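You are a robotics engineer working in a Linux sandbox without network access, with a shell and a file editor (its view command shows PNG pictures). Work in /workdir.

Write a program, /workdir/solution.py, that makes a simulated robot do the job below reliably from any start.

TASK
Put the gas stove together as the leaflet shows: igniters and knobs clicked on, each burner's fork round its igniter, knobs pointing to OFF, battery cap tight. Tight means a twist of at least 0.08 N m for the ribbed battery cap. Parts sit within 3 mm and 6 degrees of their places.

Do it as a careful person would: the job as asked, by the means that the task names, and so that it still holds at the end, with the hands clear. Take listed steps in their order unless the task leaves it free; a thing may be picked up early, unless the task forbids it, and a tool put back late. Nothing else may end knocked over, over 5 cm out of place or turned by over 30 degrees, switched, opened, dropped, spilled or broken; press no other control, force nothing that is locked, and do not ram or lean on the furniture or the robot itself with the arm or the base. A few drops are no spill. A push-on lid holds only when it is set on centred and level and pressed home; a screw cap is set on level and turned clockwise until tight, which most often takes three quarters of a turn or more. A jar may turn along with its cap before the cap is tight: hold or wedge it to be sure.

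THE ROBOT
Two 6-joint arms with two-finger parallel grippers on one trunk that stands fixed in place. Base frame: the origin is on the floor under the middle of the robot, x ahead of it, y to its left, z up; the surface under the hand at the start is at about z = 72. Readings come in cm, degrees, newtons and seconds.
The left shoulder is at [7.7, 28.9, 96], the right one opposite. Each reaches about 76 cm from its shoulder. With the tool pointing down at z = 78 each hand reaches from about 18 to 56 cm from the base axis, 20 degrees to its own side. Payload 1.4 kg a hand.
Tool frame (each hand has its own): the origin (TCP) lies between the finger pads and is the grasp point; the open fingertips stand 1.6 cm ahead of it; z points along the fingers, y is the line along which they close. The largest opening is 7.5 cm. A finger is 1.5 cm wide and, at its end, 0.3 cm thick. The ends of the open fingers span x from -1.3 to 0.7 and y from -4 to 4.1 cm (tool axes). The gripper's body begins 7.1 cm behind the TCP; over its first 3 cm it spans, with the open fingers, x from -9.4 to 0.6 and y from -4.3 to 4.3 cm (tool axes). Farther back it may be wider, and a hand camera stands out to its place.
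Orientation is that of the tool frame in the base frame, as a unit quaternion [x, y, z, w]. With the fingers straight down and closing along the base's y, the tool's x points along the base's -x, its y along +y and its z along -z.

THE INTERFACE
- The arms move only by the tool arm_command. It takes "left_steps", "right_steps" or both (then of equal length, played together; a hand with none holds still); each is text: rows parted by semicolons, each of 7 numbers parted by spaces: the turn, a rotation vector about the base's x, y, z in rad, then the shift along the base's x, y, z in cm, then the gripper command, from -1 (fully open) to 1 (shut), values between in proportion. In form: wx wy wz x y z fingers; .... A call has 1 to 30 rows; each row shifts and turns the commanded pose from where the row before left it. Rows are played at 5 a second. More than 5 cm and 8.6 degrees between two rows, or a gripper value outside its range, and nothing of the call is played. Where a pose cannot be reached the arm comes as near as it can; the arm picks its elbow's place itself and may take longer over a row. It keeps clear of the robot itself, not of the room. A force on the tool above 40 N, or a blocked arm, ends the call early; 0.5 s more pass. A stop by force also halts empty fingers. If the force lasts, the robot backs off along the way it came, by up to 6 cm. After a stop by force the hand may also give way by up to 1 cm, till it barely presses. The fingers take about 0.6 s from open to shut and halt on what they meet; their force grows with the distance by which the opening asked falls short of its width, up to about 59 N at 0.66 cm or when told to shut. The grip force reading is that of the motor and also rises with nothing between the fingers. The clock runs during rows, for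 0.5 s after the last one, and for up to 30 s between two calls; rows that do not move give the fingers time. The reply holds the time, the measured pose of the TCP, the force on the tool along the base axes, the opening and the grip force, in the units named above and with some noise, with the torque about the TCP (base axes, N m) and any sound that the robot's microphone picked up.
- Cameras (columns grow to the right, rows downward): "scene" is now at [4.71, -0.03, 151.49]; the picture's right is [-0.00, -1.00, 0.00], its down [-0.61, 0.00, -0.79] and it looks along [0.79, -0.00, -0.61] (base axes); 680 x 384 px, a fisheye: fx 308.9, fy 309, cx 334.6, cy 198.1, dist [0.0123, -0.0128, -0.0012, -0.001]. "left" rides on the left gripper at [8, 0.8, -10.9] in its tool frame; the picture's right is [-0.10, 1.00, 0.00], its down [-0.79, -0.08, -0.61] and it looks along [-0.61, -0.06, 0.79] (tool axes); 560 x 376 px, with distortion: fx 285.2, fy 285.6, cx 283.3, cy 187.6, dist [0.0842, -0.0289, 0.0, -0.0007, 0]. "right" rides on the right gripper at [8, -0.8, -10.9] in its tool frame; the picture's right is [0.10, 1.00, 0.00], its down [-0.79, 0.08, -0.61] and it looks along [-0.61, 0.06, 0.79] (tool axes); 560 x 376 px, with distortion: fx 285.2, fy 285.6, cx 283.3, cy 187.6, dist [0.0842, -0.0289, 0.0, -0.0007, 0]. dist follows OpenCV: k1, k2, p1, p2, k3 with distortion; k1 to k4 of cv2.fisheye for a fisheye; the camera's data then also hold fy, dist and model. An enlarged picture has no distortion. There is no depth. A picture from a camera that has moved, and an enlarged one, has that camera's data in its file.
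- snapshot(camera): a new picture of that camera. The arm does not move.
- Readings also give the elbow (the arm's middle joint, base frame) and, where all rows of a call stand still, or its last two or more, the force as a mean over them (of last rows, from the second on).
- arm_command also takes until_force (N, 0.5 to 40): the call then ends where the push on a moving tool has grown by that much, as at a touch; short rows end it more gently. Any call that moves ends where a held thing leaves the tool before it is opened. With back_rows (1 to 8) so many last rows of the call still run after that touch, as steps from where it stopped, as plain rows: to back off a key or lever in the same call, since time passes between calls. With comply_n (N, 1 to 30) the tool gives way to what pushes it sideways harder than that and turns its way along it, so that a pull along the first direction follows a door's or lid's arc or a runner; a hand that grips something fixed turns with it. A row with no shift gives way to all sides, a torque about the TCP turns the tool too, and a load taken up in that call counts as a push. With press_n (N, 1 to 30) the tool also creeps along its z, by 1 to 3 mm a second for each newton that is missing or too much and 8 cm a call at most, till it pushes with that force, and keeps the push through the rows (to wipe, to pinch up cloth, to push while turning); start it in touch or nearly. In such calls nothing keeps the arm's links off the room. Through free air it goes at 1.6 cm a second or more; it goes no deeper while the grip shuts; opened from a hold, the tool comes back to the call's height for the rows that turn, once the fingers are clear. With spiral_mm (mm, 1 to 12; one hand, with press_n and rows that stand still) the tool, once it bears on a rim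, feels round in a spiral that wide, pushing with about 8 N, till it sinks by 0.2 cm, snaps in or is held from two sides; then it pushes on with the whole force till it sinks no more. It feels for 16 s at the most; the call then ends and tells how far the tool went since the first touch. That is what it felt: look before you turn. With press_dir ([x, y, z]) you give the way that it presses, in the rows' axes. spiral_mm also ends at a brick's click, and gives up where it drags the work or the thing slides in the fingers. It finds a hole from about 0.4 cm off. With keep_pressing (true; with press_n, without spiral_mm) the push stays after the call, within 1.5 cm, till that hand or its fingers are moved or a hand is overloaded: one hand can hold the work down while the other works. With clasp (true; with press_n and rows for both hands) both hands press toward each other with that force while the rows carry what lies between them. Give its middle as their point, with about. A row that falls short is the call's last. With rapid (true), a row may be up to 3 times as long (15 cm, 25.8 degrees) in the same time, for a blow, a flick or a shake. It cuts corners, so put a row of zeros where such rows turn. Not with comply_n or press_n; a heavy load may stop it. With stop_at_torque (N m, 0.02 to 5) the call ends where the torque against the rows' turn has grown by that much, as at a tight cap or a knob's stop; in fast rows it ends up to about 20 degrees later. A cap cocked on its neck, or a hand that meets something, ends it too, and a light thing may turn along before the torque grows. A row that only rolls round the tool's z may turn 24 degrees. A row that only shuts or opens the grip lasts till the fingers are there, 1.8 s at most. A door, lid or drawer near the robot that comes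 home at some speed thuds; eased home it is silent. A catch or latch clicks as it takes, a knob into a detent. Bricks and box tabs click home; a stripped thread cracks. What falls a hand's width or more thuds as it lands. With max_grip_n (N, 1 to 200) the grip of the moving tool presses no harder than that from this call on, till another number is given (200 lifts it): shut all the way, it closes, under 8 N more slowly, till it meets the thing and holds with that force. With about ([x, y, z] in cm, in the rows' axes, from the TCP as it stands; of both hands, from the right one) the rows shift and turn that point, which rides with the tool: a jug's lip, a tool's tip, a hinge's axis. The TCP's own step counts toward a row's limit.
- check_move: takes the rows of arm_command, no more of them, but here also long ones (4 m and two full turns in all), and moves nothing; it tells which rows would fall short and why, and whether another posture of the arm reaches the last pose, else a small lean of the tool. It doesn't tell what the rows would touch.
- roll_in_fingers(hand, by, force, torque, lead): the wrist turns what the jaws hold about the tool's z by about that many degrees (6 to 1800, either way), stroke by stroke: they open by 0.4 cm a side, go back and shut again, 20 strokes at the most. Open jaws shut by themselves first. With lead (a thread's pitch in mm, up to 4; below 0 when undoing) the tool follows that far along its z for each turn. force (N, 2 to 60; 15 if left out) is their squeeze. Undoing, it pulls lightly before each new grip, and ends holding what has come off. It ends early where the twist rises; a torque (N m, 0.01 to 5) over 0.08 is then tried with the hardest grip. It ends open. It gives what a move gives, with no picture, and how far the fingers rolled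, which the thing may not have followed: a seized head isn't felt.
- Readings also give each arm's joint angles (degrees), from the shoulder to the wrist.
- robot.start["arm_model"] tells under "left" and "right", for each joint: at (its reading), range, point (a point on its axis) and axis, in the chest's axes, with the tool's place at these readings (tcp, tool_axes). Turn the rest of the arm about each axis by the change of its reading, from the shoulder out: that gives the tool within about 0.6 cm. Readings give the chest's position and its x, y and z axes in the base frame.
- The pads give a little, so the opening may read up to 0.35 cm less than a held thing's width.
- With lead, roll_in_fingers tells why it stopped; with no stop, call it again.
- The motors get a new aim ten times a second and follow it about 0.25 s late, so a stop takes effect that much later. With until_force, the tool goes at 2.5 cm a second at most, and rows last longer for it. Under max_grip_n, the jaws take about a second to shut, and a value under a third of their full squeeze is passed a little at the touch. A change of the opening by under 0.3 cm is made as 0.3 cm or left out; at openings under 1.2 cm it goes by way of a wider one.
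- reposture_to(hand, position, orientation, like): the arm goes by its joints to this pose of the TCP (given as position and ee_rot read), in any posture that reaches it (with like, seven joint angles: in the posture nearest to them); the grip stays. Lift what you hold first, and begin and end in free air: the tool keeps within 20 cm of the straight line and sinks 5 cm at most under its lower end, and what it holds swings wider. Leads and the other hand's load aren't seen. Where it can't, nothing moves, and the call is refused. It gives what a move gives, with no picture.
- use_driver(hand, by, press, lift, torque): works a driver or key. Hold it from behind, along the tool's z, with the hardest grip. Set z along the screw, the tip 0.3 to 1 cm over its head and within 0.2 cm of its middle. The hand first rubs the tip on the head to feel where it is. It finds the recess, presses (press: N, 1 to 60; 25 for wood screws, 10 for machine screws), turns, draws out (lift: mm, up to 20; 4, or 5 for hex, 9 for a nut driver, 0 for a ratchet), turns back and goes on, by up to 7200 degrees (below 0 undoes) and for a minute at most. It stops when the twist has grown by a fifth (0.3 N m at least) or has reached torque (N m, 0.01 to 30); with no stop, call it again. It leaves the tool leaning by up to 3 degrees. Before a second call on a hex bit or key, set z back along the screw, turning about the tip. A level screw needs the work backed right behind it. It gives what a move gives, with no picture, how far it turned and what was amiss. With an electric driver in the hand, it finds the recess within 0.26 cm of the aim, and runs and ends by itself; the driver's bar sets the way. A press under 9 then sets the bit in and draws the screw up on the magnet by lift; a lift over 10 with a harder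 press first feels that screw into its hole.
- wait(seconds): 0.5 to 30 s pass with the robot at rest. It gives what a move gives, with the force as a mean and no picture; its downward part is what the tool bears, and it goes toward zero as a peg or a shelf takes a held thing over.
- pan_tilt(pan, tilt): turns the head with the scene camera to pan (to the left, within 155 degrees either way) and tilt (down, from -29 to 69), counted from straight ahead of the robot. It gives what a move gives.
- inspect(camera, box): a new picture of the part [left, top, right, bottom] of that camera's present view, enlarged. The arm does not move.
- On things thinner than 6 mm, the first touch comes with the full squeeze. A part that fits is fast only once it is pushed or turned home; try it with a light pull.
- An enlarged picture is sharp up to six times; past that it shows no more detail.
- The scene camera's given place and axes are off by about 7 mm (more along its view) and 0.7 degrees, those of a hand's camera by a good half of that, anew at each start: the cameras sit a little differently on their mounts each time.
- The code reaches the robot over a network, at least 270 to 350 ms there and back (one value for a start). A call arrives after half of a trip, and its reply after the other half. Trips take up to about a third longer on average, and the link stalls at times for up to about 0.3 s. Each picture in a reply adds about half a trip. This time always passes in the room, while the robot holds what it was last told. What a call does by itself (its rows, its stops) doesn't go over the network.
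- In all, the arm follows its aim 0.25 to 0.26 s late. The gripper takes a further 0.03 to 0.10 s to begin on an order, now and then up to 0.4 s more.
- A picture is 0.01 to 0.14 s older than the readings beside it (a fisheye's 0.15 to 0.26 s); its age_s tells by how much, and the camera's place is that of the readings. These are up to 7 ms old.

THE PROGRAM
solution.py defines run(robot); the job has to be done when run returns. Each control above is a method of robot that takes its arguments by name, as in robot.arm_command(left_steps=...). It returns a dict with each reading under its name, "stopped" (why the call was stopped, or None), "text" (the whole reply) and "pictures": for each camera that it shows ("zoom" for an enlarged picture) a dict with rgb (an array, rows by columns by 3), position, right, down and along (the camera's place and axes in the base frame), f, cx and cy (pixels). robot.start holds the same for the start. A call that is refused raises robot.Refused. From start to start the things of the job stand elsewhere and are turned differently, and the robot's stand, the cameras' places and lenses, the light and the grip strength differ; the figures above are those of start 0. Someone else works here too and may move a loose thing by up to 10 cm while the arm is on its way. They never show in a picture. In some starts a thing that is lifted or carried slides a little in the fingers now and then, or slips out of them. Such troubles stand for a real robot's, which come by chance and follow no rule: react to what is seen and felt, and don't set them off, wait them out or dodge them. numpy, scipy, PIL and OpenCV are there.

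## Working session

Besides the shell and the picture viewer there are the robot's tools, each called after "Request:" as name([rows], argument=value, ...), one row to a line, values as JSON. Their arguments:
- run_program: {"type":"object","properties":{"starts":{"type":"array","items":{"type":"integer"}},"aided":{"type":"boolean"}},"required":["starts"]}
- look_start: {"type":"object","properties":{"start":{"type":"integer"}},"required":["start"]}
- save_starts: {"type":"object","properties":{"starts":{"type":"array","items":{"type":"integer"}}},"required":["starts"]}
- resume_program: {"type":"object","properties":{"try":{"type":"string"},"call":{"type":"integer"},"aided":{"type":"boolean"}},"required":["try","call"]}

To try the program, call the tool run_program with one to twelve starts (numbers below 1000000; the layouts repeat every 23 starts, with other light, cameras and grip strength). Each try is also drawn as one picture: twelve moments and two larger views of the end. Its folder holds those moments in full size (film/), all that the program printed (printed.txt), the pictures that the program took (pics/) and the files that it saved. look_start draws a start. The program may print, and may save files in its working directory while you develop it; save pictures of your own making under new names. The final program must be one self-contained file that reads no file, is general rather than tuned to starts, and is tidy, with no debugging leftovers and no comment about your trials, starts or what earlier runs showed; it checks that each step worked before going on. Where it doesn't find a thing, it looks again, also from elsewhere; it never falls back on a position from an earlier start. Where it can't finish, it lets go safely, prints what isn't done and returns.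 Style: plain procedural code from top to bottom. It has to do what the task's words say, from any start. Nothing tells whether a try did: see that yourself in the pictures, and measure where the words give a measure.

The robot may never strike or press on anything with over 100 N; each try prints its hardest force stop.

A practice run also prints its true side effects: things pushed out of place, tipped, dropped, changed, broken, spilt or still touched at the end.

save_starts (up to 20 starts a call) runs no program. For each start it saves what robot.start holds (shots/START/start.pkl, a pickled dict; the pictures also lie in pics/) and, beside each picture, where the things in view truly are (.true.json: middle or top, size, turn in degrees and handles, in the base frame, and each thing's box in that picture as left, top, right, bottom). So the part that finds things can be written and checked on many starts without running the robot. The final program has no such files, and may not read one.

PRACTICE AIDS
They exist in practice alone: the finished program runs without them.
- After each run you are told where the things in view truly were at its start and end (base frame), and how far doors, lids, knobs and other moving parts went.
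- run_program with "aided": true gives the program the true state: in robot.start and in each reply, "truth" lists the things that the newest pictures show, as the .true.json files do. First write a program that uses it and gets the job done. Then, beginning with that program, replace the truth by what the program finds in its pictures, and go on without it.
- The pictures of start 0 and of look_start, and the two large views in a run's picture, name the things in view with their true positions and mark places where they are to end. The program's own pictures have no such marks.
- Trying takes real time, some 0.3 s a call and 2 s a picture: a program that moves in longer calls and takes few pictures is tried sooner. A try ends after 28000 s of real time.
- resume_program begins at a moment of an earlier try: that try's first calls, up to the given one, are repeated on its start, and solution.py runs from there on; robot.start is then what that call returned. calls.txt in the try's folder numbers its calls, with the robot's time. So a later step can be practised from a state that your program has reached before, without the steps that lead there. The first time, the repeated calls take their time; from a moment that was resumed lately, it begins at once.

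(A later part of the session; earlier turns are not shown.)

```bash
cd /workdir; cat src/f_arm.py
```

```text
# ---------------------------------------------------------------- arms

UPPER_ARM, FOREARM, WRIST_LINK, ELBOW_BEND = 26.4, 25.225, 7.4, 13.77
WRIST = np.array([-4.4, 0, -16.63])
LOWEST, HIGHEST = np.array([-148, -88, 16, -88, 2, -118]), np.array([173, 118, 175, 88, 178, 118])
PARKED = np.array([-85., 0, 97, 82, 90, 0])
PLATFORM = np.array([16.3, 41.5, 89.3])
# Per joint: stiffness in N cm a radian, how far it trails a moving command, and how far it sags.
STIFFNESS = 100 * np.array([80, 80, 80, 13, 13, 13])
LAG, SAG = np.array([.4, 1.45, .8, 1., .8, .78]), np.array([0, .33, .15, 0, 0, 0])
SHOULDER = np.eye(6)[1]
# How a wrist joint answers a short pulse: the size at which it starts to move, and its share of the rest.
PULSE_START, PULSE_GAIN = np.array([1.35, 1.35, 1.1]), .4


def forward(side, q):
    """The tool's pose at these joint angles."""
    heading = turn(UP * -side * q[0])
    pitches = np.radians([q[1], q[1] + q[2] - ELBOW_BEND, q[1] + q[2] + q[3]])
    links = np.array([UPPER_ARM, FOREARM, WRIST_LINK])
    wrist = (6, 30 * side, 96) + heading @ (2 + links @ np.sin(pitches), 0, links @ np.cos(pitches))
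    R = heading @ Rotation.from_euler('YXZ', [q[1] + q[2] + q[3], side * (90 - q[4]), -side * q[5]], True).as_matrix()
    return frame(wrist - R @ WRIST, R)


def backward(side, T):
    """The joint angles for a pose of the tool, and the length of arm left to spare."""
    wrist = apply(T, WRIST) - (6, 30 * side, 96)
    heading = np.degrees(np.arctan2(wrist[1], wrist[0]))
    pitch, swing, roll = Rotation.from_matrix(turn(UP * -heading) @ T[:3, :3]).as_euler('YXZ', True)
    out = length(wrist[:2]) - 2 - WRIST_LINK * np.sin(np.radians(pitch))
    up = wrist[2] - WRIST_LINK * np.cos(np.radians(pitch))
    bend = np.arccos(np.clip((out ** 2 + up ** 2 - UPPER_ARM ** 2 - FOREARM ** 2) / (2 * UPPER_ARM * FOREARM), -1, 1))
    shoulder = np.degrees(np.arctan2(out, up) - np.arctan2(FOREARM * np.sin(bend), UPPER_ARM + FOREARM * np.cos(bend)))
    elbow = np.degrees(bend) + ELBOW_BEND
    q = np.array([-side * heading, shoulder, elbow, pitch % 360 - shoulder - elbow, 90 - side * swing, -side * roll])
    return q, UPPER_ARM + FOREARM - np.hypot(out, up)


def tool_pose(arm, q=None, errors=None):
    """Where the tool truly is at these readings, by the arm's calibrated errors."""
    q, errors = arm['q'] if q is None else q, arm['errors'] if errors is None else errors
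    sag = errors[18:] * (np.sin(np.radians([q[1], q[1] + q[2], q[1] + q[2] + q[3]])) - (.8, .8, .4))
    T = forward(arm['side'], q + errors[6:12] + np.r_[0, sag, 0, 0])
    return twist(errors[:6], np.array([55., 0, TABLE])) @ T @ twist(errors[12:18])


def angles_for(arm, T):
    """The readings at which the tool truly has this pose, and the length of arm left to spare."""
    read = T
    for _ in range(3):
        q, spare = backward(arm['side'], read)
        read = forward(arm['side'], q) @ inverse(tool_pose(arm, q)) @ T
    return backward(arm['side'], read)


def clear_of_body(T):
    """Whether the gripper and its camera keep the distance that the robot wants from its own platform and shoulders."""
    points = np.abs(apply(T, [(8, 0, -10.9), (7, 0, -13.4), (-4.4, 0, -7), (-4.4, 0, -13), (-4.4, 0, -19)]))
    gaps = length(np.maximum(points - PLATFORM, 0)) - (3, 3, 8.3, 8.3, 8.3)
    return gaps.min() > 0 and length(points[:, :2] - (6, 30)).min() > 9.5


def feasible(arm, q):
    """An arm that is folded tightly follows its commands badly, so that counts as a limit too."""
    return (q > LOWEST + 4).all() and (q < HIGHEST - 4).all() and q[2] < 154 and clear_of_body(forward(arm['side'], q))


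def can_reach(arm, T, margin):
    q, spare = angles_for(arm, T)
    return spare > margin and feasible(arm, q)


def heading(arm, point):
    return np.degrees(np.arctan2(point[1] - 30 * arm['side'], point[0] - 6))


def reach_of(arm):
    return length(arm['read'][:2, 3] - (6, 30 * arm['side']))


def jacobian(arm, q, point):
    """Turn and shift of a point of the tool for a degree of each joint."""
    T = forward(arm['side'], q)
    return np.array([twist_of(forward(arm['side'], q + dq) @ inverse(T), apply(T, point)) for dq in .01 * np.eye(6)]).T * 100


def yielding(arm, q, force, point):
    """How far the commands must lie beyond the joints for this point of the tool to exert a force."""
    return np.degrees(np.degrees(jacobian(arm, q, point)[3:].T @ force) / STIFFNESS)


def take_readings(arm, reply):
    name = arm['name']
    T = frame(reply[name + '_position'], Rotation.from_quat(reply[name + '_ee_rot']).as_matrix())
    arm.update(read=T, q=backward(arm['side'], T)[0], width=reply[name + '_width'], stopped=reply.get('stopped'))
    if arm['held'] and 'snap' in str(reply.get('heard')):
        arm['held']['clicked'] = True
    arm.update(force=np.array(reply[name + '_wrist_force']), torque=np.array(reply[name + '_wrist_torque']))  # dev


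def load_offset(arm, q):
    held = arm['held']
    return yielding(arm, q, UP * held['weight'], held['in_hand'][:3, 3]) - SAG if held else -SAG


def bearing(arm):
    """The command that keeps the arm and its load where they are."""
    return forward(arm['side'], arm['q'] + load_offset(arm, arm['q']))


def renew_aim(arm, shift=np.zeros(3)):
    """Shift clear and give the arm a command that is known exactly, as it is not for either arm after a stop."""
    robot, name, shift = arm['robot'], arm['name'], shift + (bearing(arm) - arm['read'])[:3, 3]
    row = ' '.join(f'{value:.4f}' for value in (0, 0, 0, *shift / 4, arm['grip']))
    take_readings(arm, robot.arm_command(**{name + '_steps': ';'.join([row] * 4)}))
    T = bearing(arm)
    try:
        take_readings(arm, robot.reposture_to(hand=name, position=list(T[:3, 3]),
                                              orientation=list(Rotation.from_matrix(T[:3, :3]).as_quat())))
        arm['unsure'].discard(name)
    except robot.Refused as refusal:
        print(f'The {name} arm keeps its old command: {refusal}')
    arm.update(aim=T, aim_q=backward(arm['side'], T)[0])


def play(arm, commands, **options):
    """Command these joint angles, a row each, with rows in between where a step is too long."""
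    rows = []
    for goal in commands:
        start, goal = arm['aim_q'], np.clip(goal, LOWEST, HIGHEST)
        for count in range(1, 99):
            poses = [arm['aim']] + [forward(arm['side'], q) for q in np.linspace(start, goal, count + 1)[1:]]
            steps = np.array([twist_of(b @ inverse(a), a[:3, 3]) for a, b in zip(poses, poses[1:])])
            if length(steps[:, :3]).max() < 8.4 and length(steps[:, 3:]).max() < 4.8:
                break
        rows += [' '.join(f'{value:.6f}' for value in (*np.radians(step[:3]), *step[3:], arm['grip'])) for step in steps]
        arm.update(aim=poses[-1], aim_q=goal)
    for first in range(0, len(rows), 30):
        reply = arm['robot'].arm_command(**{arm['name'] + '_steps': ';'.join(rows[first:first + 30])}, **options)
        take_readings(arm, reply)
        if reply['stopped']:
            note('STOP', reply['stopped'])  # dev
            arm.update(aim=arm['read'], aim_q=arm['q'])
            arm['unsure'].update(SIDE)
            raise Setback(reply['stopped'])


def lead(change):
    """What a command must add to a change of the joints to make up for their friction."""
    return LAG * np.clip(change / .3, -1, 1)


def glide(arm, waypoints, speed=4., force=np.zeros(3), point=np.zeros(3), **options):
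    """Move through these joint angles at about `speed` cm a row, against a force that grows on the way."""
    path = [arm['q']]
    for goal in waypoints:
        a, b = forward(arm['side'], path[-1]), forward(arm['side'], goal)
        way = max(length(b[:3, 3] - a[:3, 3]), np.abs(goal - path[-1]).max() * .6)
        path += list(np.linspace(path[-1], goal, int(way / speed) + 2)[1:])
    leads = [lead(path[min(k + 3, len(path) - 1)] - path[max(k - 3, 0)]) for k in range(1, len(path))]
    push = yielding(arm, path[-1], force, point)
    commands = [q + leads[k] + load_offset(arm, q) + push * (k + 1) / len(leads) for k, q in enumerate(path[1:])]
    # An arm that rests far from its command counts as blocked, so under a heavy load the lead is taken off in time.
    far = length((forward(arm['side'], commands[-1]) - forward(arm['side'], path[-1]))[:3, 3]) > 6
    play(arm, commands + [commands[-1], commands[-1] - far * leads[-1]], **options)
    note('glide', arm['name'], reach_of(arm), leads[-1], arm['q'] - path[-1], level=4)  # dev


def straight(arm, T):
    """Joint angles along the straight line from where the tool is to a pose."""
    here = tool_pose(arm)
    change = twist_of(T @ inverse(here), here[:3, 3])
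    count = int(max(length(change[3:]) / 3, length(change[:3]) / 8)) + 1
    return [angles_for(arm, twist(change * (k + 1) / count, here[:3, 3]) @ here)[0] for k in range(count)]


def raised(T, rise):
    return frame(UP * rise) @ T


def drawn_in(arm, T):
    """Joint angles for a pose, brought nearer if the arm would be almost straight, where it moves unsurely."""
    outward = turn(UP * heading(arm, T[:3, 3]))[:, 0]
    return angles_for(arm, frame(-outward * max(1.5 - angles_for(arm, T)[1], 0)) @ T)[0]


def level_way(arm, start, end):
    """Joint angles that swing the tool round the shoulder from one pose to another and keep its load level."""
    swing = lambda angle: twist(np.r_[0, 0, angle, 0, 0, 0], np.array([6., 30 * arm['side'], 0]))
    a, b = heading(arm, start[:3, 3]), heading(arm, end[:3, 3])
    first = swing(-a) @ start
    short = twist_of(swing(-b) @ end @ inverse(first), first[:3, 3])
    long = np.r_[short[:3] * (1 - 360 / (length(short[:3]) + 1e-6)), short[3:]]
    shares = np.linspace(0, 1, int(max(abs(b - a), length(short[:3]), 2 * length(short[3:])) / 12) + 2)
    ways = [[drawn_in(arm, swing(a + (b - a) * t) @ twist(change * t, first[:3, 3]) @ first) for t in shares]
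            for change in ([short, long] if length(short[:3]) > 120 else [short])]
    return min(ways, key=lambda way: np.abs(np.diff(way, axis=0)).sum())[1:-1]


def follow(arm, way):
    """Glide along a way and see that the arm arrives. Where it had to give way, its command is no longer known."""
    glide(arm, way)
    if np.abs(arm['q'] - way[-1]).max() > 4.5:
        note('ASTRAY', arm['q'] - way[-1], level=0)  # dev
        renew_aim(arm)
        glide(arm, way[-1:])
    if length((arm['read'] - forward(arm['side'], way[-1]))[:3, 3]) > 3:
        raise Setback(f"the {arm['name']} arm does not get where it is sent")


def travel(arm, T):
    """Go to a pose: straight up, across at a height that clears everything, and straight down."""
    if arm['name'] in arm['unsure']:
        renew_aim(arm)
    here = tool_pose(arm)
    level = TABLE + TOP + 8.5 + (max(arm['held']['depth'], 1.6) if arm['held'] else 1.6)
    if length(T[:2, 3] - here[:2, 3]) < 2.5 and length(turn_of(T[:3, :3] @ here[:3, :3].T)) < 12:
        return follow(arm, straight(arm, T))
    up, down = ([raised(pose, rise) for rise in np.arange(0, max(level - pose[2, 3], 0) + 2.5, 3)] for pose in (here, T))
    across = level_way(arm, up[-1], down[-1]) if arm['held'] else []
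    follow(arm, [drawn_in(arm, pose) for pose in up[1:]] + across + [drawn_in(arm, pose) for pose in down[::-1]])


def park(arm):
    if np.abs(arm['q'] - PARKED).max() > 10:
        if arm['name'] in arm['unsure']:
            renew_aim(arm)
        here = tool_pose(arm)
        way = [drawn_in(arm, raised(here, rise)) for rise in np.arange(3, TABLE + 20 - here[2, 3], 3)]
        follow(arm, way + [np.r_[(2 * arm['q'][0] + PARKED[0]) / 3, PARKED[1:]], PARKED])


def make_room(job, arm=None):
    """Park every arm but this one."""
    for other in job['arms'].values():
        if other is not arm:
            park(other)


def pulse(arm, change):
    """Shift the wrist's joints by less than their friction allows a steady command to: by one short push each."""
    q, sense = arm['q'], ((change < 0).astype(int), np.arange(3))
    rest = q + load_offset(arm, q)
    push = np.sign(change) * (arm['pulse'][sense] + np.abs(change) / PULSE_GAIN)
    play(arm, [rest, rest + np.r_[0, 0, 0, push * min(1, 8 / length(push))], rest])
    moved = (arm['q'] - q)[3:] + (np.sum((arm['q'] - q)[1:3]), 0, 0)
    short = (change - moved) * np.sign(change) / PULSE_GAIN
    arm['pulse'][sense] += np.clip(.6 * short + .15 * (np.abs(moved) < .06), -.6, .6) * (change != 0)
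    arm['pulse'] = np.clip(arm['pulse'], PULSE_START - 1, PULSE_START + 1.2)
    note('pulse', change, moved, level=3)  # dev
    return moved


def poise(arm, T, point):
    """Go to where the shoulder alone can lower a point of the tool to where the pose T has it."""
    q = angles_for(arm, T)[0]
    glide(arm, straight(arm, tool_pose(arm, q + SHOULDER * .9 / jacobian(arm, q, point)[5, 1])), 2)
    height = apply(tool_pose(arm), point)[2] - apply(T, point)[2]
    if height < .4:
        lower_by_shoulder(arm, height - .9, point, 0.)


def settle(arm, T, point, sideways, turning=99., along=None, pulses=9):
    """Aim a point of the tool, by pulses of the wrist, so that lowering the shoulder (or else a move along
    the given direction) brings it to where the pose T has it. Gives the miss that is left."""
    stuck = 0
    for _ in range(pulses):
        here, J = tool_pose(arm), jacobian(arm, arm['q'], point)
        miss = twist_of(T @ inverse(here), apply(here, point))
        way = J[:, 1] if along is None else np.r_[0, 0, 0, along]
        off = length(np.cross(miss[3:], way[3:])) / length(way[3:])
        first = 2 if abs(miss[2]) > turning else 3
        if off < sideways and first == 3 or stuck > 2:
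            break
        change = np.zeros(3)
        change[:5 - first] = np.linalg.solve(np.c_[way, J[:, 3:8 - first]][first:], miss[first:])[1:]
        change *= (np.abs(change) * length(J[3:, 3:].T) > .5 * sideways) | (first == 2)
        if not change.any():
            break
        stuck = stuck + 1 if length(pulse(arm, change * min(1, 1.6 / np.abs(change).max()))) < .08 else 0
    note('settled', _, 'off', off, 'dz', miss[5], 'turn', miss[:3], level=2)  # dev
    return off


def lower_by_shoulder(arm, drop, point, force=1.5):
    """Lower a point of the tool while friction holds all other joints still. Gives how far it sank."""
    q, height = arm['q'], apply(tool_pose(arm), point)[2]
    change = SHOULDER * (np.sign(drop) * LAG[1] - drop / jacobian(arm, q, point)[5, 1]) + yielding(arm, q, -UP * force, point)
    play(arm, [q + load_offset(arm, q) + change * share for share in (.6, .85, 1, 1)])
    note('lower', drop, height - apply(tool_pose(arm), point)[2], force, reach_of(arm), level=3)  # dev
    return height - apply(tool_pose(arm), point)[2]


def touch_down(arm, drop, point):
    """Lower a point of the tool until it rests on what is expected about that far below."""
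    for expected in (max(drop, 0), 0):
        if lower_by_shoulder(arm, expected + .55, point) < expected + .3:
            return


def set_opening(arm, opening):
    arm['grip'] = round(float(np.clip(1 - opening / 3.75, -1, 1)), 4)


def open_to(arm, opening):
    """Open the fingers, with the arm left at rest where it is."""
    arm['held'] = None
    play(arm, [arm['q']])
    set_opening(arm, opening)
    play(arm, [arm['aim_q']] * 2)


def rise_clear(arm):
    """After a setback, take the hand up from where it is. Empty fingers open a little and draw back first."""
    if not arm['held']:
        set_opening(arm, max(arm['width'] + 1.2, 3.75 * (1 - arm['grip'])))
        renew_aim(arm)
        renew_aim(arm, -2.5 * arm['read'][:3, 2])
    renew_aim(arm, UP * 4)


def squeeze(arm, force):
    arm['grip'] = 1
    play(arm, [arm['aim_q']], max_grip_n=force)
    play(arm, [arm['aim_q']] * 2)
```

```bash
cd /workdir; cat src/g_see.py src/h_plan.py
```

```text
# ---------------------------------------------------------------- looking

def new_arm(robot, name, unsure):
    """An arm's state. Its camera's true place on the gripper is found from the fingers in the first picture."""
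    doubt = spread(.8, .8, 1, 1.2, 1.2, 1.2, .5, .6, .6, 2, 1, 2, .3, .3, .3, .05, .05, .05, .7, .7, .7)
    arm = dict(name=name, side=SIDE[name], robot=robot, grip=-1, held=None, errors=np.zeros(len(doubt)), doubt=doubt,
               pulse=np.tile(PULSE_START, (2, 1)), unsure=unsure, views=0)
    take_readings(arm, robot.start)
    picture = read_picture(robot.start['pictures'][name])
    picture['pose'] = arm['given_mount'] = inverse(arm['read']) @ picture['pose']
    T, share, _ = fit_pose(picture, fingers_shape(arm['width']), np.eye(4), spread(.4, .4, .4, .3, .3, .3))
    note('fingers', name, share, twist_of(T))  # dev
    arm['mount'] = inverse(T) @ picture['pose']
    arm['lens'] = {key: picture[key] for key in ('focus', 'middle', 'dist', 'model', 'size')}
    return arm


def box_around(view, points, margin):
    """The box of a camera's view that holds these points."""
    pixels = project(view, points)
    size = min((pixels.max(0) - pixels.min(0)).max() + 2 * margin, view['size'].min())
    corner = np.clip((pixels.max(0) + pixels.min(0) - size) / 2, 0, view['size'] - size)
    return [int(value) for value in (*corner, *(corner + size))]


def hand_picture(arm, points=None, margin=25):
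    """A picture from the hand, enlarged round the points if there are any, with the fingers left out."""
    if points is None:
        data = arm['robot'].snapshot(camera=arm['name'])['pictures'][arm['name']]
    else:
        box = box_around(dict(arm['lens'], pose=tool_pose(arm) @ arm['mount']), points, margin)
        data = arm['robot'].inspect(camera=arm['name'], box=box)['pictures']['zoom']
    picture = read_picture(data)
    arm['q'] = backward(arm['side'], picture['pose'] @ inverse(arm['given_mount']))[0]
    picture['pose'] = tool_pose(arm) @ arm['mount']
    for piece in FINGER_PIECES:
        for side in (1, -1):
            corners = np.array([(x, side * (arm['width'] / 2 + y), z) for x, z, *span in piece for y in span])
            hide(picture, apply(tool_pose(arm), corners), int(1 + picture['focus'][0] / 190))
    return picture


def tool_rotation(yaw, tilt):
    """The tool pointing down and, by the tilt, forward along the yaw, with the fingers side by side."""
    return turn(UP * yaw) @ turn((0, 180 - tilt, 0))


def view_from(job, arm, T):
    """A picture from the hand at this pose, or None if it does not get there."""
    try:
        make_room(job, arm)
        travel(arm, T)
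        return hand_picture(arm)
    except Setback as trouble:
        print(f'Setback: {trouble}')
        note('SETBACK', trouble, level=0)  # dev
        rise_clear(arm)


def standing(job):
    """The shapes and poses of the parts that are already on the stove."""
    return [(SHAPES[kind], job['stove'] @ seat) for kind, seat in job['seated']]


def calibrate(job, arm):
    """Find the arm's errors from how the stove looks to its camera from several poses."""
    side = arm['side']
    for x, y, z, tilt, swing in ((14, -16, 19, 15, 0), (12, -6, 16, 35, 0), (3, -12, 15, 25, -15), (18, -13, 14, 5, -25),
                                 (8, -18, 13, 40, 20), (12, -2, 13, 35, 0)):
        point = apply(job['stove'], (-side * x, y, z))
        poses = [frame(point, tool_rotation(heading(arm, point) + side * swing, tilt + more))
                 for more in (*range(0, 56 - tilt, 5), -10, -20, -30)]
        poses = [T for T in poses if can_reach(arm, T, 2)]
        picture = poses and view_from(job, arm, poses[0])
        if not picture:
            continue
        pivot = tool_pose(arm)[:3, 3]
        H = np.array([twist_of(tool_pose(arm, errors=arm['errors'] + change) @ inverse(tool_pose(arm)), pivot)
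                      for change in -.01 * np.eye(len(arm['errors']))]).T * 100
        doubt = H @ arm['doubt'] @ H.T + spread(.12, .12, .15, .08, .08, .05)
        T, share, left = fit_pose(picture, SHAPES['stove'], job['stove'], doubt, standing(job), pivot)
        note('calibrate', share, twist_of(T @ inverse(job['stove']), pivot))  # dev
        keep('calibrate', picture, [('stove', T)])  # dev
        if share > .6:
            gain = arm['doubt'] @ H.T @ np.linalg.inv(doubt)
            arm['errors'] = arm['errors'] + gain @ twist_of(T @ inverse(job['stove']), pivot)
            arm['doubt'] = arm['doubt'] - gain @ (doubt - left) @ gain.T
            arm['views'] += 1
    note('errors', arm['errors'])  # dev


def ready_arms(job):
    return [arm for arm in job['arms'].values() if arm['views'] > 1]


def scene_pictures(job, stove):
    """Enlarged pictures from the head of a stove that stands about there, and of the table on both its sides."""
    job['robot'].pan_tilt(pan=float(np.degrees(np.arctan2(stove[1, 3], stove[0, 3]))), tilt=52)
    wide = read_picture(job['robot'].snapshot(camera='scene')['pictures']['scene'])
    boxes = [box_around(wide, apply(stove, [(x, -5, 1)]), 95) for x in (0, -38, 38)]
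    return [read_picture(job['robot'].inspect(camera='scene', box=box)['pictures']['zoom']) for box in boxes]


def survey(job):
    """Find the stove with the head's camera, and then the things whose places are not known."""
    for pan in (None, 0, 45, -45):
        guess = job['stove']
        if pan is not None:
            job['robot'].pan_tilt(pan=pan, tilt=52)
            guess = find_stove(read_picture(job['robot'].snapshot(camera='scene')['pictures']['scene']))
        if guess is None:
            continue
        pictures = scene_pictures(job, guess)
        T, share, _ = fit_pose(pictures[0], SHAPES['stove'], guess, spread(.8, .8, 3, 1.5, 1.5, 1), standing(job))
        note('scene', share, twist_of(T @ inverse(guess), guess[:3, 3]))  # dev
        if share > .5:
            break
    else:
        raise Setback('the stove is not to be seen')
    if job['stove'] is None or length(T[:2, 3] - job['stove'][:2, 3]) + abs(yaw_of(T) - yaw_of(job['stove'])) / 3 > .6:
        job['stove'] = upright((*T[:2, 3], TABLE), yaw_of(T))
    for picture in pictures:
        picture['pose'] = job['stove'] @ inverse(T) @ picture['pose']
    spot_lost(job, pictures, table_grid(job['stove'][:3, 3], 70, .45))


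def spot_lost(job, pictures, grid):
    for picture in pictures:
        hide(picture, apply(job['stove'], [(x, y, z) for x in (-20.3, 20.3) for y in (-13, 13) for z in (1, TOP)]), 1)
        for thing in job['things']:
            hide(picture, apply(thing['pose'], SHAPES[thing['kind']]['points']), 1)
    for thing in find_things(pictures, job['lost'], grid):
        job['lost'].remove(thing['kind'])
        job['things'].append(thing)
        if thing['kind'] == 'rack':
            job['things'] += [dict(kind=slot[0], pose=thing['pose'] @ frame(slot[1]), slot=slot) for slot in job['slots']]
    for picture in pictures: keep('survey', picture, [(t['kind'], t['pose']) for t in job['things']])  # dev
    note('lost', job['lost'])  # dev


def search_by_hand(job):
    """Look over the table, place by place, with the hands' cameras for things that the head does not see."""
    for x, y in ((30, 6), (-30, 6), (-30, -20), (-6, -22), (20, -22), (45, -15), (-48, -10)):
        spot = apply(job['stove'], (x, y, 0))
        views = [(abs(tilt - 10) + abs(swing) + length(spot[:2] - (6, 30 * arm['side'])) / 2, arm,
                  frame(spot, tool_rotation(heading(arm, spot) + swing, tilt)) @ frame((4, 0, -22)))
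                 for tilt in range(-30, 41, 10) for swing in (0, -40, 40) for arm in ready_arms(job) if job['lost']]
        views = [(cost, arm, T) for cost, arm, T in views if (T @ arm['mount'])[0, 3] > PLATFORM[0] and can_reach(arm, T, 2)]
        picture = views and view_from(job, *min(views, key=lambda view: view[0])[1:])
        if picture:
            spot_lost(job, [picture], table_grid(spot, 28, .4))


def lose(job, thing):
    """Forget where a thing was. What stands in the rack is found again with the rack."""
    racked = 'slot' in thing
    job['things'] = [other for other in job['things']
                     if other is not thing and not (racked and ('slot' in other or other['kind'] == 'rack'))]
    job['lost'].append('rack' if racked else thing['kind'])
    job['stale'] = True


def outline_of(job):
    """The hull of everything that stands on the table, within which there surely is table."""
    things = [dict(kind='stove', pose=job['stove'])] + job['things']
    points = np.vstack([apply(thing['pose'], SHAPES[thing['kind']]['points']) for thing in things])
    return cv2.convexHull(points[:, :2].astype(np.float32))
# ---------------------------------------------------------------- choosing grasps

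PAD, NIBS = np.array([-.1, 0, 1.05]), np.array([(.6, 0, 1.6), (-.86, 0, 1.5)])
TILTS = [*range(0, 46, 5), 48, 51, 54, 56, 58, 60, -8, -16, -24, -30, -35]
EASY, BLOCKED = 80, 200


def grasp(kind, part, yaw, tilt, side=1):
    """The tool's pose in a part's frame. A drip ring is pinched across its sloping flange, from one side."""
    R = tool_rotation(yaw, tilt)
    if kind == 'drip ring':
        R = turn(UP * yaw) @ turn((-52 * side, 0, 0)) @ tool_rotation(0, 0)
        return frame(turn(UP * yaw) @ (0, 6.5 * side, 1.34) - R @ PAD, R)
    back = 3.4 if kind == 'pan support' else .09 * max(tilt - 50, 0)
    return frame((*(turn(UP * yaw) @ (-back, 0, 0) - R @ PAD)[:2], part['tip'] - (NIBS @ R[2]).min()), R)


def grasp_yaws(kind, part, radial):
    """The directions, in a part's frame, from which it can be taken by an arm that comes from the radial one."""
    if kind == 'drip ring':
        return np.arange(0, 360, 10)
    fixed = {'knob': (90, 270), 'pan support': (45, 135, 225, 315)} if part['tip'] else {}
    return [yaw for yaw in fixed.get(kind, radial + np.arange(-60, 61, 10))
            if abs(wrap(yaw - radial)) < 110 and not (kind.endswith('head') and abs(wrap(yaw, 180)) < 40)]


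def obstacles(job, skip=None):
    """What the gripper must keep clear of, as boxes with round corners: pose, half sizes, radius, height."""
    stove = job['stove']
    found = [(stove, (20, 12.6), .4, TOP), (stove @ frame((22, 6.5, 0)), (1.2, 0), .5, 3.5)]
    found += [(stove @ frame((x, PANEL_Y, 0)), (0, 0), 1., TOP + 1.9) for x in (-BURNER_X, 0, BURNER_X)]
    placed = [(kind, stove @ seat) for kind, seat in job['seated']]
    for kind, T in placed + [(thing['kind'], thing['pose']) for thing in job['things'] if thing is not skip]:
        size = ((12, 2), 0) if kind == 'rack' else ((0, 0), SHAPES[kind]['radius'])
        found.append((T, *size, SHAPES[kind]['height']))
    return found


def clearance(boxes, points):
    """For each point, its distance from the nearest box."""
    gaps = [np.full(len(points), 99.)]
    for T, half, radius, height in boxes:
        local = apply(inverse(T), points)
        beside = length(np.maximum(np.abs(local[:, :2]) - half, 0)) - radius
        gaps.append(np.hypot(np.maximum(beside, 0), np.maximum(local[:, 2] - height, 0)))
    return np.min(gaps, 0)


def finger_points(opening, tips):
    """Points all over the outer faces of the fingers."""
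    corners = np.array([(x, opening / 2 + outer, z) for x, z, _, outer in FINGER_PIECES[0][0 if tips else 2:] + FINGER_PIECES[1]])
    points = np.vstack([np.linspace(a, b, 6) for k, a in enumerate(corners) for b in corners[k + 1:k + 5]])
    return np.vstack([points, points * (1, -1, 1)])


def posture_cost(arm, T, fingers, ground, boxes, margin):
    """How awkward a pose of the tool is: the wrist's swing, an arm with less than the margin to spare,
    and nearness to things other than the ground."""
    q, spare = angles_for(arm, T)
    if spare < margin - 1.2 or not feasible(arm, q):
        return np.inf
    camera = apply(T, [arm['mount'][:3, 3], arm['mount'][:3, 3] + (-1, 0, -2.5)])
    higher = [box for box in boxes if box[0][2, 3] + box[3] > ground + .1]
    gap = min(clearance(boxes, camera).min() - 1.9, camera[:, 2].min() - TABLE - 1.3, clearance(higher, apply(T, fingers)).min())
    strain = abs(q[4] - 90) / 2 + abs(q[5]) / 12 + 30 * max(margin - spare, 0) + max(q[2] - 140, 0)
    return strain + 25 * max(1 - gap, 0) ** 2 + BLOCKED * (gap < .15)


def end_yaws(kind, free, yaw, radial):
    """The turns about its axis that a part may have at its goal. The fingers must miss the sockets round a well."""
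    if kind == 'drip ring':
        return [quarter + aside - yaw for quarter in range(0, 360, 90) for aside in (-20, -10, 0, 10, 20)]
    return radial - yaw + np.arange(-60, 61, 10) if free else np.arange(0, 360, SHAPES[kind]['period'])


def plan_move(job, thing, part, goals, wish=None):
    """The cheapest way to take a thing to one of the goals, with its last pose in the stove's frame.
    With a wish, the goals are only places on the way, where the thing is to come as near to that pose as it can."""
    kind, period = thing['kind'], SHAPES[thing['kind']]['period']
    best, boxes, fetch = dict(cost=np.inf), obstacles(job, thing), wish is not None
    opened, shut = finger_points(min(part['width'] + part['play'], 7.5), True), finger_points(part['width'] + 1, fetch)
    ways = [(0, 1), (0, -1)] if kind == 'drip ring' else [(tilt, 1) for tilt in TILTS if tilt <= part['steep']]
    for tilt, side in ways:
        for arm in ready_arms(job) if abs(tilt) < best['cost'] else ():
            yaws = grasp_yaws(kind, part, heading(arm, thing['pose'][:3, 3]) - yaw_of(thing['pose']))
            picks = [(abs(tilt) + posture_cost(arm, thing['pose'] @ grasp(kind, part, yaw, tilt, side), opened,
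                                               thing['pose'][2, 3], boxes, 1.4 if fetch else 2), yaw) for yaw in yaws]
            for cost, yaw in sorted(picks)[:None if period else 1]:
                G = grasp(kind, part, yaw, tilt, side)
                ends = [goal @ upright((0, 0, 0), extra) for goal in goals if cost < best['cost']
                        for extra in end_yaws(kind, fetch or not period, yaw, heading(arm, goal[:3, 3]) - yaw_of(goal))]
                for end in ends:
                    total = cost + (shortfall(end, wish, period) if fetch else 0)
                    if total < best['cost']:
                        total += posture_cost(arm, raised(end @ G, part['stop']), shut, end[2, 3], boxes,
                                              4 if kind == 'battery cap' and not fetch else 2.2)
                    if total < best['cost']:
                        best = dict(cost=total, thing=thing, part=part, arm=arm, grasp=G, fetch=fetch,
                                    end=inverse(job['stove']) @ end)
    return best


def shortfall(T, wish, period):
    return length(T[:3, 3] - wish[:3, 3]) / 2 + (abs(wrap(yaw_of(T) - yaw_of(wish), period)) * .7 if period else 0)


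def free_places(job, thing, near, shun=None):
    """Some places to stand a thing on: on the stove's panel, and on the table within the outline of the first layout."""
    radius, boxes = SHAPES[thing['kind']]['radius'], obstacles(job, thing)
    grid = table_grid(job['stove'][:3, 3], 60, 2.)
    grid = grid[clearance(boxes, grid) > radius + (4 if radius < 4 else 1.5)]
    grid = grid[[cv2.pointPolygonTest(job['outline'], tuple(point[:2]), True) > radius for point in grid]]
    grid = grid[length(grid - shun) > radius + 18] if shun is not None else grid
    places = []
    for point in grid[np.argsort(length(grid - near))]:
        if len(places) < 4 and all(length(point - place) > 6 for place in places):
            places.append(point)
    panel = apply(job['stove'], [(x, -9.5, TOP) for x in (-16.3, -4.7, 4.7, 16.3)])
    places += list(panel[clearance(boxes[1:], panel) > radius + .8]) if radius < 3 and shun is None else []
    return [upright(place) for place in places]


def candidates(job, kind):
    return [thing for thing in job['things'] if thing['kind'] == kind]


def next_move(job, kind, goal, detours):
    """Take the nearest such part to the goal if that is easy, or if there have been enough detours;
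    else bring it nearer or turn it; else clear away what hinders both."""
    if not candidates(job, kind):
        raise Setback(f'no {kind} is to be seen')
    thing = min(candidates(job, kind), key=lambda thing: length(thing['pose'][:3, 3] - goal[:3, 3]))

    def options(job):
        direct = plan_move(job, thing, HANDLING[thing['kind']], [goal])
        if direct['cost'] < (EASY if detours < 2 else BLOCKED if detours < 4 else np.inf) or thing['kind'] not in FETCHING:
            return direct
        fetch = plan_move(job, thing, FETCHING[thing['kind']], free_places(job, thing, goal[:3, 3]), goal)
        return fetch if fetch['cost'] < BLOCKED else direct

    plan = options(job)
    for other in sorted(job['things'], key=lambda other: length(other['pose'][:3, 3] - thing['pose'][:3, 3]))[1:5]:
        if plan['cost'] >= BLOCKED and other['kind'] in FETCHING and detours < 4:
            if options(dict(job, things=[kept for kept in job['things'] if kept is not other]))['cost'] < BLOCKED:
                wish = upright(other['pose'][:3, 3], yaw_of(job['stove']))
                places = free_places(job, other, wish[:3, 3], thing['pose'][:3, 3])
                plan = min(plan, plan_move(job, other, FETCHING[other['kind']], places, wish), key=lambda plan: plan['cost'])
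    if plan['cost'] == np.inf:
        raise Setback(f"the {thing['kind']} is out of reach")
    note('plan', plan['thing']['kind'], plan['fetch'], plan['cost'], plan['arm']['name'], 180 - lean_of(plan['grasp']))  # dev
    return plan
```

```bash
cd /workdir; cat src/i_handle.py src/z_run.py
```

```text
# ---------------------------------------------------------------- measuring parts

def picture_of(arm, kind, T, margin):
    r, h = SHAPES[kind]['radius'], SHAPES[kind]['height']
    corners = apply(T, [(x, y, z) for x, y in ((r, 0), (-r, 0), (0, r), (0, -r)) for z in (0, h)])
    return hand_picture(arm, corners if r < 4 else None, margin)


def look_at_thing(job, arm, thing, doubt, least=.45):
    """Measure where a loose thing stands. Tells whether the hand's camera confirms at least that share of it."""
    kind = thing['kind']
    picture = picture_of(arm, kind, thing['pose'], 18 + 25 * np.sqrt(doubt[3, 3] + doubt[4, 4]))
    rack = [(SHAPES['rack'], other['pose']) for other in job['things'] if other['kind'] == 'rack']
    T, share, doubt = fit_thing(picture, kind, thing['pose'], doubt, rack)
    note('thing', kind, share, twist_of(T @ inverse(thing['pose']), T[:3, 3]), T[2, 3] - TABLE)  # dev
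    keep('thing', picture, [(kind, T)])  # dev
    if share > least:
        thing.update(pose=T, doubt=doubt)
    return share > least


def held_pose(arm):
    return tool_pose(arm) @ arm['held']['in_hand']


def look_at_held(arm):
    """Measure how a part sits in the fingers: about as it was gripped, unless it has plainly slid between the pads."""
    held = arm['held']
    picture, tool = picture_of(arm, held['kind'], held_pose(arm), 25), tool_pose(arm)
    firm, axes = spread(1.3, 1.3, 1, .18, .18, .05 if held['rests'] else .12), np.kron(np.eye(2), tool[:3, :3])
    expected, T, share = held_pose(arm), None, 0
    for swing, slide in ((0, 0), (6, .3), (18, .4)):
        if share < .8:
            doubt = firm + axes @ spread(swing / 6, swing, swing / 6, slide, 0, slide) @ axes.T
            pose, confirmed, _ = fit_pose(picture, SHAPES[held['kind']], expected, doubt, pivot=apply(tool, PAD))
            note('held', confirmed, twist_of(inverse(tool) @ pose @ inverse(held['in_hand']), PAD))  # dev
            if confirmed > share + .12 + swing / 200 and length(twist_of(pose @ inverse(expected), apply(tool, PAD))[3:]) < 1.2:
                T, share = pose, confirmed
    keep('held', picture, [(held['kind'], expected), (held['kind'], expected if T is None else T)])  # dev
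    if share > .45:
        held['in_hand'] = inverse(tool) @ T
    return share > .45


def look_at_stove(job, arm, extra=()):
    """The stove's pose as this hand's camera has it now, or None if it is not there."""
    picture, tool, held = hand_picture(arm), tool_pose(arm), arm['held']
    others = standing(job) + list(extra) + ([(SHAPES[held['kind']], held_pose(arm))] if held else [])
    T, share, _ = fit_pose(picture, SHAPES['stove'], job['stove'], spread(.4, .4, .7, .3, .3, .2), others, tool[:3, 3])
    note('stove', share, twist_of(T @ inverse(job['stove']), tool[:3, 3]), np.sqrt(np.diag(_)) * 10)  # dev
    keep('stove', picture, [('stove', T)] + ([(held['kind'], held_pose(arm))] if held else []))  # dev
    return T if share > .42 else None


def seat_pose(job, arm, seat):
    stove = look_at_stove(job, arm)
    if stove is None:
        job['stale'] = True
        raise Setback('the stove is not where it was')
    return stove @ seat


def look_at_seat(job, arm, kind, seat):
    """Whether a part that was let go sits on its seat."""
    stove = look_at_stove(job, arm, [(SHAPES[kind], job['stove'] @ seat)])
    stove = job['stove'] if stove is None else stove
    picture = picture_of(arm, kind, stove @ seat, 25)
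    others = [(SHAPES[other], stove @ place) for other, place in job['seated']] + [(SHAPES['stove'], stove)]
    T, share, _ = fit_pose(picture, SHAPES[kind], stove @ seat, spread(2, 2, 3, .08, .08, .4), others)
    miss = twist_of(inverse(stove) @ T @ inverse(seat), seat[:3, 3])
    note('seated', kind, share, miss)  # dev
    note('   truth', true_of(job['stove'] @ seat, kind))  # dev
    keep('seated', picture, [('stove', stove), (kind, T)])  # dev
    return share > .4 and length(miss[3:]) < .35 and length(miss[:2]) < 5


# ---------------------------------------------------------------- taking and putting

def backed(kind, T, distance):
    """A pose of the tool, drawn back the way it comes to a part of this kind."""
    return T @ frame(-UP * distance) if kind == 'drip ring' else raised(T, distance)


def holds(arm, part):
    return abs(arm['width'] - part['width'] + .15) < .45


def reach_under(arm, T):
    """Slide the open fingers along their length onto a drip ring's flange."""
    for _ in range(3):
        short = (inverse(tool_pose(arm)) @ T)[2, 3]
        note('short', short)  # dev
        if short < .15:
            return
        glide(arm, straight(arm, T @ frame(UP * (.15 if short > 1 else .3))), 2)
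        settle(arm, T, PAD, .2, along=T[:3, 2], pulses=4)


def come_down(arm, T, rests=False):
    """Bring the open fingers the last bit of the way, from just above a pose."""
    settle(arm, T, PAD, .15)
    drop = apply(tool_pose(arm), PAD)[2] - apply(T, PAD)[2]
    if rests:
        touch_down(arm, drop, PAD)
    elif drop > .25:
        lower_by_shoulder(arm, drop, PAD, .7)


def come_over(job, plan):
    """Bring the open fingers over the plan's thing. Tells whether it stands as the plan has it."""
    arm, thing, part, G = (plan[key] for key in ('arm', 'thing', 'part', 'grasp'))
    kind, planned, slack = thing['kind'], thing['pose'], 3 if 'doubt' in thing else 1
    make_room(job, arm)
    set_opening(arm, part['width'] + part['play'])
    travel(arm, backed(kind, planned @ G, SHAPES[kind]['height'] - part['tip'] + 2.2))
    lean, height = (1.2, .3) if kind == 'drip ring' else (.4, .15)
    if not any(look_at_thing(job, arm, thing, spread(lean, lean, yaw if SHAPES[kind]['period'] else .01, shift, shift, height), least)
               for yaw, shift, least in ((7, .7, .45), (20, 1.6, .6))):
        lose(job, thing)
        raise Setback(f'the {kind} is not where it was')
    return (length(thing['pose'][:2, 3] - planned[:2, 3]) < .8 * slack and can_reach(arm, thing['pose'] @ G, 0)
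            and abs(wrap(yaw_of(thing['pose']) - yaw_of(planned))) < 4 * slack)


def close_on(job, arm, thing, part, G):
    """Look at a thing from close by, bring the fingers round it and shut them."""
    kind, ring = thing['kind'], thing['kind'] == 'drip ring'
    glide(arm, straight(arm, backed(kind, thing['pose'] @ G, 1.4)), 2) if ring else poise(arm, thing['pose'] @ G, PAD)
    if not any(look_at_thing(job, arm, thing, thing['doubt'] + spread(.2, .2, .01, shift, shift, height))
               for shift, height in ((.08, .15 if ring else .06), (.7, .3))):
        raise Setback(f'the {kind} is not seen well')
    T = thing['pose'] @ G
    reach_under(arm, T) if ring else come_down(arm, T, part['rests'])
    note('down', twist_of(tool_pose(arm) @ inverse(T), T[:3, 3]), arm['force'])  # dev
    if length(apply(tool_pose(arm), PAD) - apply(T, PAD)) > .9:
        raise Setback(f'the fingers do not get round the {kind}')
    squeeze(arm, part['grip'])


def take(job, plan):
    """Grip the plan's thing and lift it. A drip ring that feels thick is held by a corner only, and is taken farther round."""
    arm, thing, part, G = (plan[key] for key in ('arm', 'thing', 'part', 'grasp'))
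    kind = thing['kind']
    close_on(job, arm, thing, part, G)
    if kind == 'drip ring' and arm['width'] > .715:
        note('thick', arm['width'])  # dev
        open_to(arm, part['width'] + part['play'])
        glide(arm, straight(arm, backed(kind, tool_pose(arm), 2)), 2)
        fingers, boxes = finger_points(part['width'] + part['play'], True), obstacles(job, thing)
        thing['pose'] = min((thing['pose'] @ upright((0, 0, 0), yaw) for yaw in (11, -11)),
                            key=lambda T: posture_cost(arm, T @ G, fingers, T[2, 3], boxes, 1.5))
        close_on(job, arm, thing, part, G)
    gap = apply(tool_pose(arm), NIBS)[:, 2].min() - thing['pose'][2, 3] - part['tip']
    in_hand = inverse(tool_pose(arm)) @ raised(thing['pose'], gap * part['rests'])
    note('gripped', arm['width'], twist_of(in_hand @ G, PAD), 'gap', gap)  # dev
    in_hand[1, 3] -= apply(in_hand, apply(G, PAD))[1]
    if not holds(arm, part):
        raise Setback(f'the {kind} is not in the fingers')
    arm['held'] = dict(part, kind=kind, thing=thing, in_hand=in_hand, gripped=in_hand, depth=G[2, 3], clicked=False)
    job['things'] = [other for other in job['things'] if other is not thing]
    job['slots'] = [slot for slot in job['slots'] if slot != thing.get('slot')]
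    glide(arm, straight(arm, raised(tool_pose(arm), 3)), 1.5)


def let_go(arm):
    kind = arm['held']['kind']
    open_to(arm, arm['held']['width'] + min(arm['held']['play'], 1.2))
    if arm['name'] in arm['unsure']:
        renew_aim(arm, (backed(kind, arm['read'], 3) - arm['read'])[:3, 3])
    else:
        glide(arm, straight(arm, backed(kind, tool_pose(arm), 3.5)), 2)


def height_over(arm, goal):
    return held_pose(arm)[2, 3] - goal[2, 3]


def set_down(job, arm, end):
    """Stand the held thing on a free place. If it hangs askew, it comes level as it touches."""
    held = arm['held']
    hand = end @ inverse(held['gripped'])
    hang = end[2, 3] - apply(hand @ held['in_hand'], SHAPES[held['kind']]['points'])[:, 2].min()
    travel(arm, raised(hand, 1 + max(hang, 0)))
    touch_down(arm, tool_pose(arm)[2, 3] - hand[2, 3], held['gripped'][:3, 3])
    T = tool_pose(arm) @ held['gripped']
    job['things'].append(dict(kind=held['kind'], pose=upright((*T[:2, 3], end[2, 3]), yaw_of(T))))
    let_go(arm)


def enter(job, arm, seat, rim, passed):
    """Lower the held part past a rim. Where it lands on the rim, that touch tells how far it is from
    the camera, and the next try is aimed anew. Gives the seat's pose."""
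    held, shape = arm['held'], SHAPES[arm['held']['kind']]
    goal = seat_pose(job, arm, seat)
    for nudge in ((0, 0), (0, 0), (.2, 0), (-.2, 0), (0, .15), (0, -.15), (.4, 0), (-.4, 0)):
        aside = frame(turn(UP * heading(arm, goal[:3, 3])) @ (*nudge, 0))
        aim, point = raised(aside @ goal, rim) @ inverse(held['in_hand']), held['in_hand'][:3, 3]
        if height_over(arm, goal) > rim + 1 or lean_of(inverse(goal) @ held_pose(arm)) > 4:
            poise(arm, aim, point)
        if settle(arm, aim, point, held['aim'], min(1, 4 / shape['radius']) if shape['period'] else 99) > .5:
            note('far off')  # dev
            glide(arm, straight(arm, raised(tool_pose(arm), 1.5)), 1.5)
            continue
        report(arm, goal, 'aimed', True)  # dev
        lower_by_shoulder(arm, height_over(arm, goal) - rim + .75, point, 2.5)
        goal = seat_pose(job, arm, seat)
        if passed < height_over(arm, goal) < rim - .1:
            lower_by_shoulder(arm, .5, point, 2.5)
        report(arm, goal, 'entered', True)  # dev
        if height_over(arm, goal) >= passed:
            ray = apply(tool_pose(arm), point) - apply(tool_pose(arm), arm['mount'][:3, 3])
            farther = np.clip(.85 * (rim - height_over(arm, goal)) / ray[2], -.04, .04)
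            held['in_hand'] = frame(tool_pose(arm)[:3, :3].T @ ray * farther) @ held['in_hand']
        elif length((held_pose(arm) - goal)[:2, 3]) < .7:
            return goal
        glide(arm, straight(arm, raised(tool_pose(arm), 2)), 1.5)
        look_at_held(arm)
    raise Setback(f"the {held['kind']} does not go into its place")


def push_home(arm):
    """Push the held part straight down, briefly and harder each time, until it has clicked."""
    held, q = arm['held'], arm['q']
    for force in range(held['push'], 33, 4):
        if not held['clicked']:
            push = yielding(arm, q, -UP * force, held['in_hand'][:3, 3])
            try:
                play(arm, [q + push * share for share in (.3, .65, 1, 1, .5, 0)])
            except Setback:
                break
            report(arm, DEV['goal'], f'pushed {force}', True)  # dev
    if not held['clicked']:
        raise Setback(f"the {held['kind']} does not click")


def stroke_poses(job, arm):
    """The poses, by their turn from the present one, through which the hand can turn the held cap clockwise."""
    axis, start, boxes = held_pose(arm)[:3, 3], tool_pose(arm), obstacles(job)
    radial, fingers = wrap(heading(arm, axis) - yaw_of(start) - 180), finger_points(5, False)
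    poses = {yaw: twist(np.r_[0, 0, yaw, 0, 0, 0], axis) @ start for yaw in radial + np.arange(80, -81, -8)}
    runs = [{}]
    for yaw, T in poses.items():
        if posture_cost(arm, raised(T, -.8), fingers, TABLE + TOP + 2, boxes, 2.6) < BLOCKED:
            runs[-1][yaw] = T
        else:
            runs.append({})
    return max(runs, key=len)


def screw_home(job, arm):
    """Turn the held cap clockwise, stroke by stroke, until it meets a twist well over the one asked,
    and meets a harder one early in the next stroke."""
    held, poses, torque = arm['held'], stroke_poses(job, arm), .12
    stroke = [T for yaw, T in poses.items() if yaw < -5]
    for _ in range(40 if len(poses) > 3 else 0):
        start = None
        try:
            if not arm['held']:
                first, *stroke = [raised(T, -.8) for T in poses.values()]
                if arm['name'] in arm['unsure']:
                    renew_aim(arm)
                glide(arm, straight(arm, first), 7)
                come_down(arm, first)
                note('regrip', twist_of(tool_pose(arm) @ inverse(first), apply(first, PAD)))  # dev
                squeeze(arm, held['grip'])
                arm['held'] = held
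            if stroke and holds(arm, held):
                start = tool_pose(arm)
                glide(arm, [angles_for(arm, T)[0] for T in stroke], 7, -UP * 2, PAD, stop_at_torque=torque)
                torque = .12
        except Setback as trouble:
            if 'torque' in str(trouble) and start is not None:
                note('turned', wrap(yaw_of(start) - yaw_of(tool_pose(arm))), torque)  # dev
                if torque > .12 and abs(wrap(yaw_of(start) - yaw_of(tool_pose(arm)))) < 40:
                    return
                torque = .18
        note('stroke', _, len(stroke), torque, 'lag', twist_of(tool_pose(arm) @ inverse(stroke[-1] if stroke else tool_pose(arm)), tool_pose(arm)[:3, 3]), arm['torque'], arm['force'], arm['width'])  # dev
        open_to(arm, 5)
    raise Setback('the battery cap does not get tight')


def put(job, arm, seat):
    """Bring the held part to its seat, fasten it and let go. Tells whether it sits right; one that does not
    and only lies on its seat is gripped again."""
    held, kind = arm['held'], arm['held']['kind']
    travel(arm, raised(job['stove'] @ seat, held['hover']) @ inverse(held['in_hand']))
    seen, slid = look_at_held(arm), length(turn_of(held['in_hand'][:3, :3] @ held['gripped'][:3, :3].T))
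    if 'slot' not in held['thing'] and not (seen and slid < 10 and can_reach(arm, job['stove'] @ seat @ inverse(held['in_hand']), .5)):
        set_down(job, arm, held['thing']['pose'])
        raise Setback(f'the {kind} has slid in the fingers')
    for rim, passed in held['rims']:
        goal = enter(job, arm, seat, rim, passed)
    DEV['goal'] = goal  # dev
    drop = height_over(arm, goal) - held['stop']
    if drop > .5:
        glide(arm, straight(arm, raised(tool_pose(arm), -drop)), .7, -UP * 2, held['in_hand'][:3, 3])
        report(arm, goal, 'lowered', True)  # dev
    if held['push']:
        push_home(arm)
    if kind == 'battery cap':
        screw_home(job, arm)
    released = tool_pose(arm)
    let_go(arm)
    if look_at_seat(job, arm, kind, seat):
        return True
    glide(arm, [drawn_in(arm, raised(tool_pose(arm), 5))])
    seated = look_at_seat(job, arm, kind, seat)
    if seated or held['push'] or kind in ('drip ring', 'battery cap'):
        return seated
    set_opening(arm, held['width'] + held['play'])
    poise(arm, released, PAD)
    come_down(arm, released)
    squeeze(arm, held['grip'])
    arm['held'] = held
    raise Setback(f'the {kind} does not sit right')
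# ---------------------------------------------------------------- the job

def steps():
    """The leaflet's steps in order: the part, and the side of the stove that it goes on."""
    sized = lambda part: [('large ' + part, -1), ('small ' + part, 1)]
    both = lambda part: [(part, -1), (part, 1)]
    return (both('igniter') + both('mixer tube') + both('drip ring') + sized('burner head') + sized('flame ring')
            + sized('burner cap') + both('bezel') + [('battery', 0)] + both('knob') + [('battery cap', 0)] + both('pan support'))


def look_again(job):
    """Find what has gone from its place: with the head, and then from elsewhere with the hands."""
    job['stale'] = False
    make_room(job)
    survey(job)
    if not any(arm['held'] for arm in job['arms'].values()):
        search_by_hand(job)


def back_off(job, arm):
    """Rise clear after a setback. A part that has slipped out is first looked for where it was taken."""
    held = arm['held']
    if held and not holds(arm, held):
        job['things'].append(held['thing'])
        job['slots'] += [held['thing']['slot']] if 'slot' in held['thing'] else []
        arm['held'] = None
    rise_clear(arm)


def fit_part(job, kind, side):
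    """Bring a part to its seat, by way of other places if need be, and try again after a setback.
    Tells whether it sits there."""
    plan, detours, searches = None, 0, 0
    for _ in range(14):
        try:
            holding = plan and plan['arm']['held']
            if job['stale'] or not (holding or candidates(job, kind)):
                searches += 1
                if searches > 3:
                    break
                look_again(job)
            if not holding:
                plan = None
                plan = next_move(job, kind, job['stove'] @ seat_of(kind, side), detours)
                if not come_over(job, plan):
                    continue
                take(job, plan)
            if plan['fetch']:
                set_down(job, plan['arm'], job['stove'] @ plan['end'])
                detours += 1
                checkpoint(job, 'fetched')  # dev
                continue
            DEV['seat'] = plan['end']  # dev
            seated = put(job, plan['arm'], plan['end'])
            job['seated'] += [(kind, plan['end'])] * int(seated)
            return seated
        except Setback as trouble:
            print(f'Setback: {trouble}')
            note('SETBACK', trouble, level=0)  # dev
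            if plan:
                keep('setback', hand_picture(plan['arm']), [])  # dev
                back_off(job, plan['arm'])
            if DEV['n'] > 1700: break  # dev
    return False


def begin(job):
    """Find the stove and the parts, and calibrate both arms."""
    make_room(job)
    survey(job)
    for arm in job['arms'].values():
        calibrate(job, arm)
    search_by_hand(job)
    job['outline'] = outline_of(job)


def stand_down(job):
    """Put down whatever is still held, and take the hands clear."""
    for arm in job['arms'].values():
        for _ in range(3):
            try:
                if arm['held']:
                    set_down(job, arm, arm['held']['thing']['pose'])
                park(arm)
                break
            except Setback as trouble:
                print(f'Setback: {trouble}')
                back_off(job, arm)


def run(robot):
    robot = Proxy(robot)  # dev
    unsure = set(SIDE)
    job = dict(robot=robot, arms={name: new_arm(robot, name, unsure) for name in SIDE}, stove=None, things=[],
               seated=[], lost=list(ON_TABLE), slots=list(IN_RACK), stale=False)
    if RESUME: job = restore(robot)  # dev
    try:
        begin(job)
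        for kind, side in steps():
            if not wanted_step(job, kind, side): continue  # dev
            if not fit_part(job, kind, side):
                break
    except (Setback, robot.Refused) as trouble:
        print(f'Stopped: {trouble}')
    checkpoint(job, 'end')  # dev
    stand_down(job)
    for kind, side in steps()[len(job['seated']):]:
        print(f"Not done: the {kind} {('in the middle', 'on the right', 'on the left')[side]}")
```

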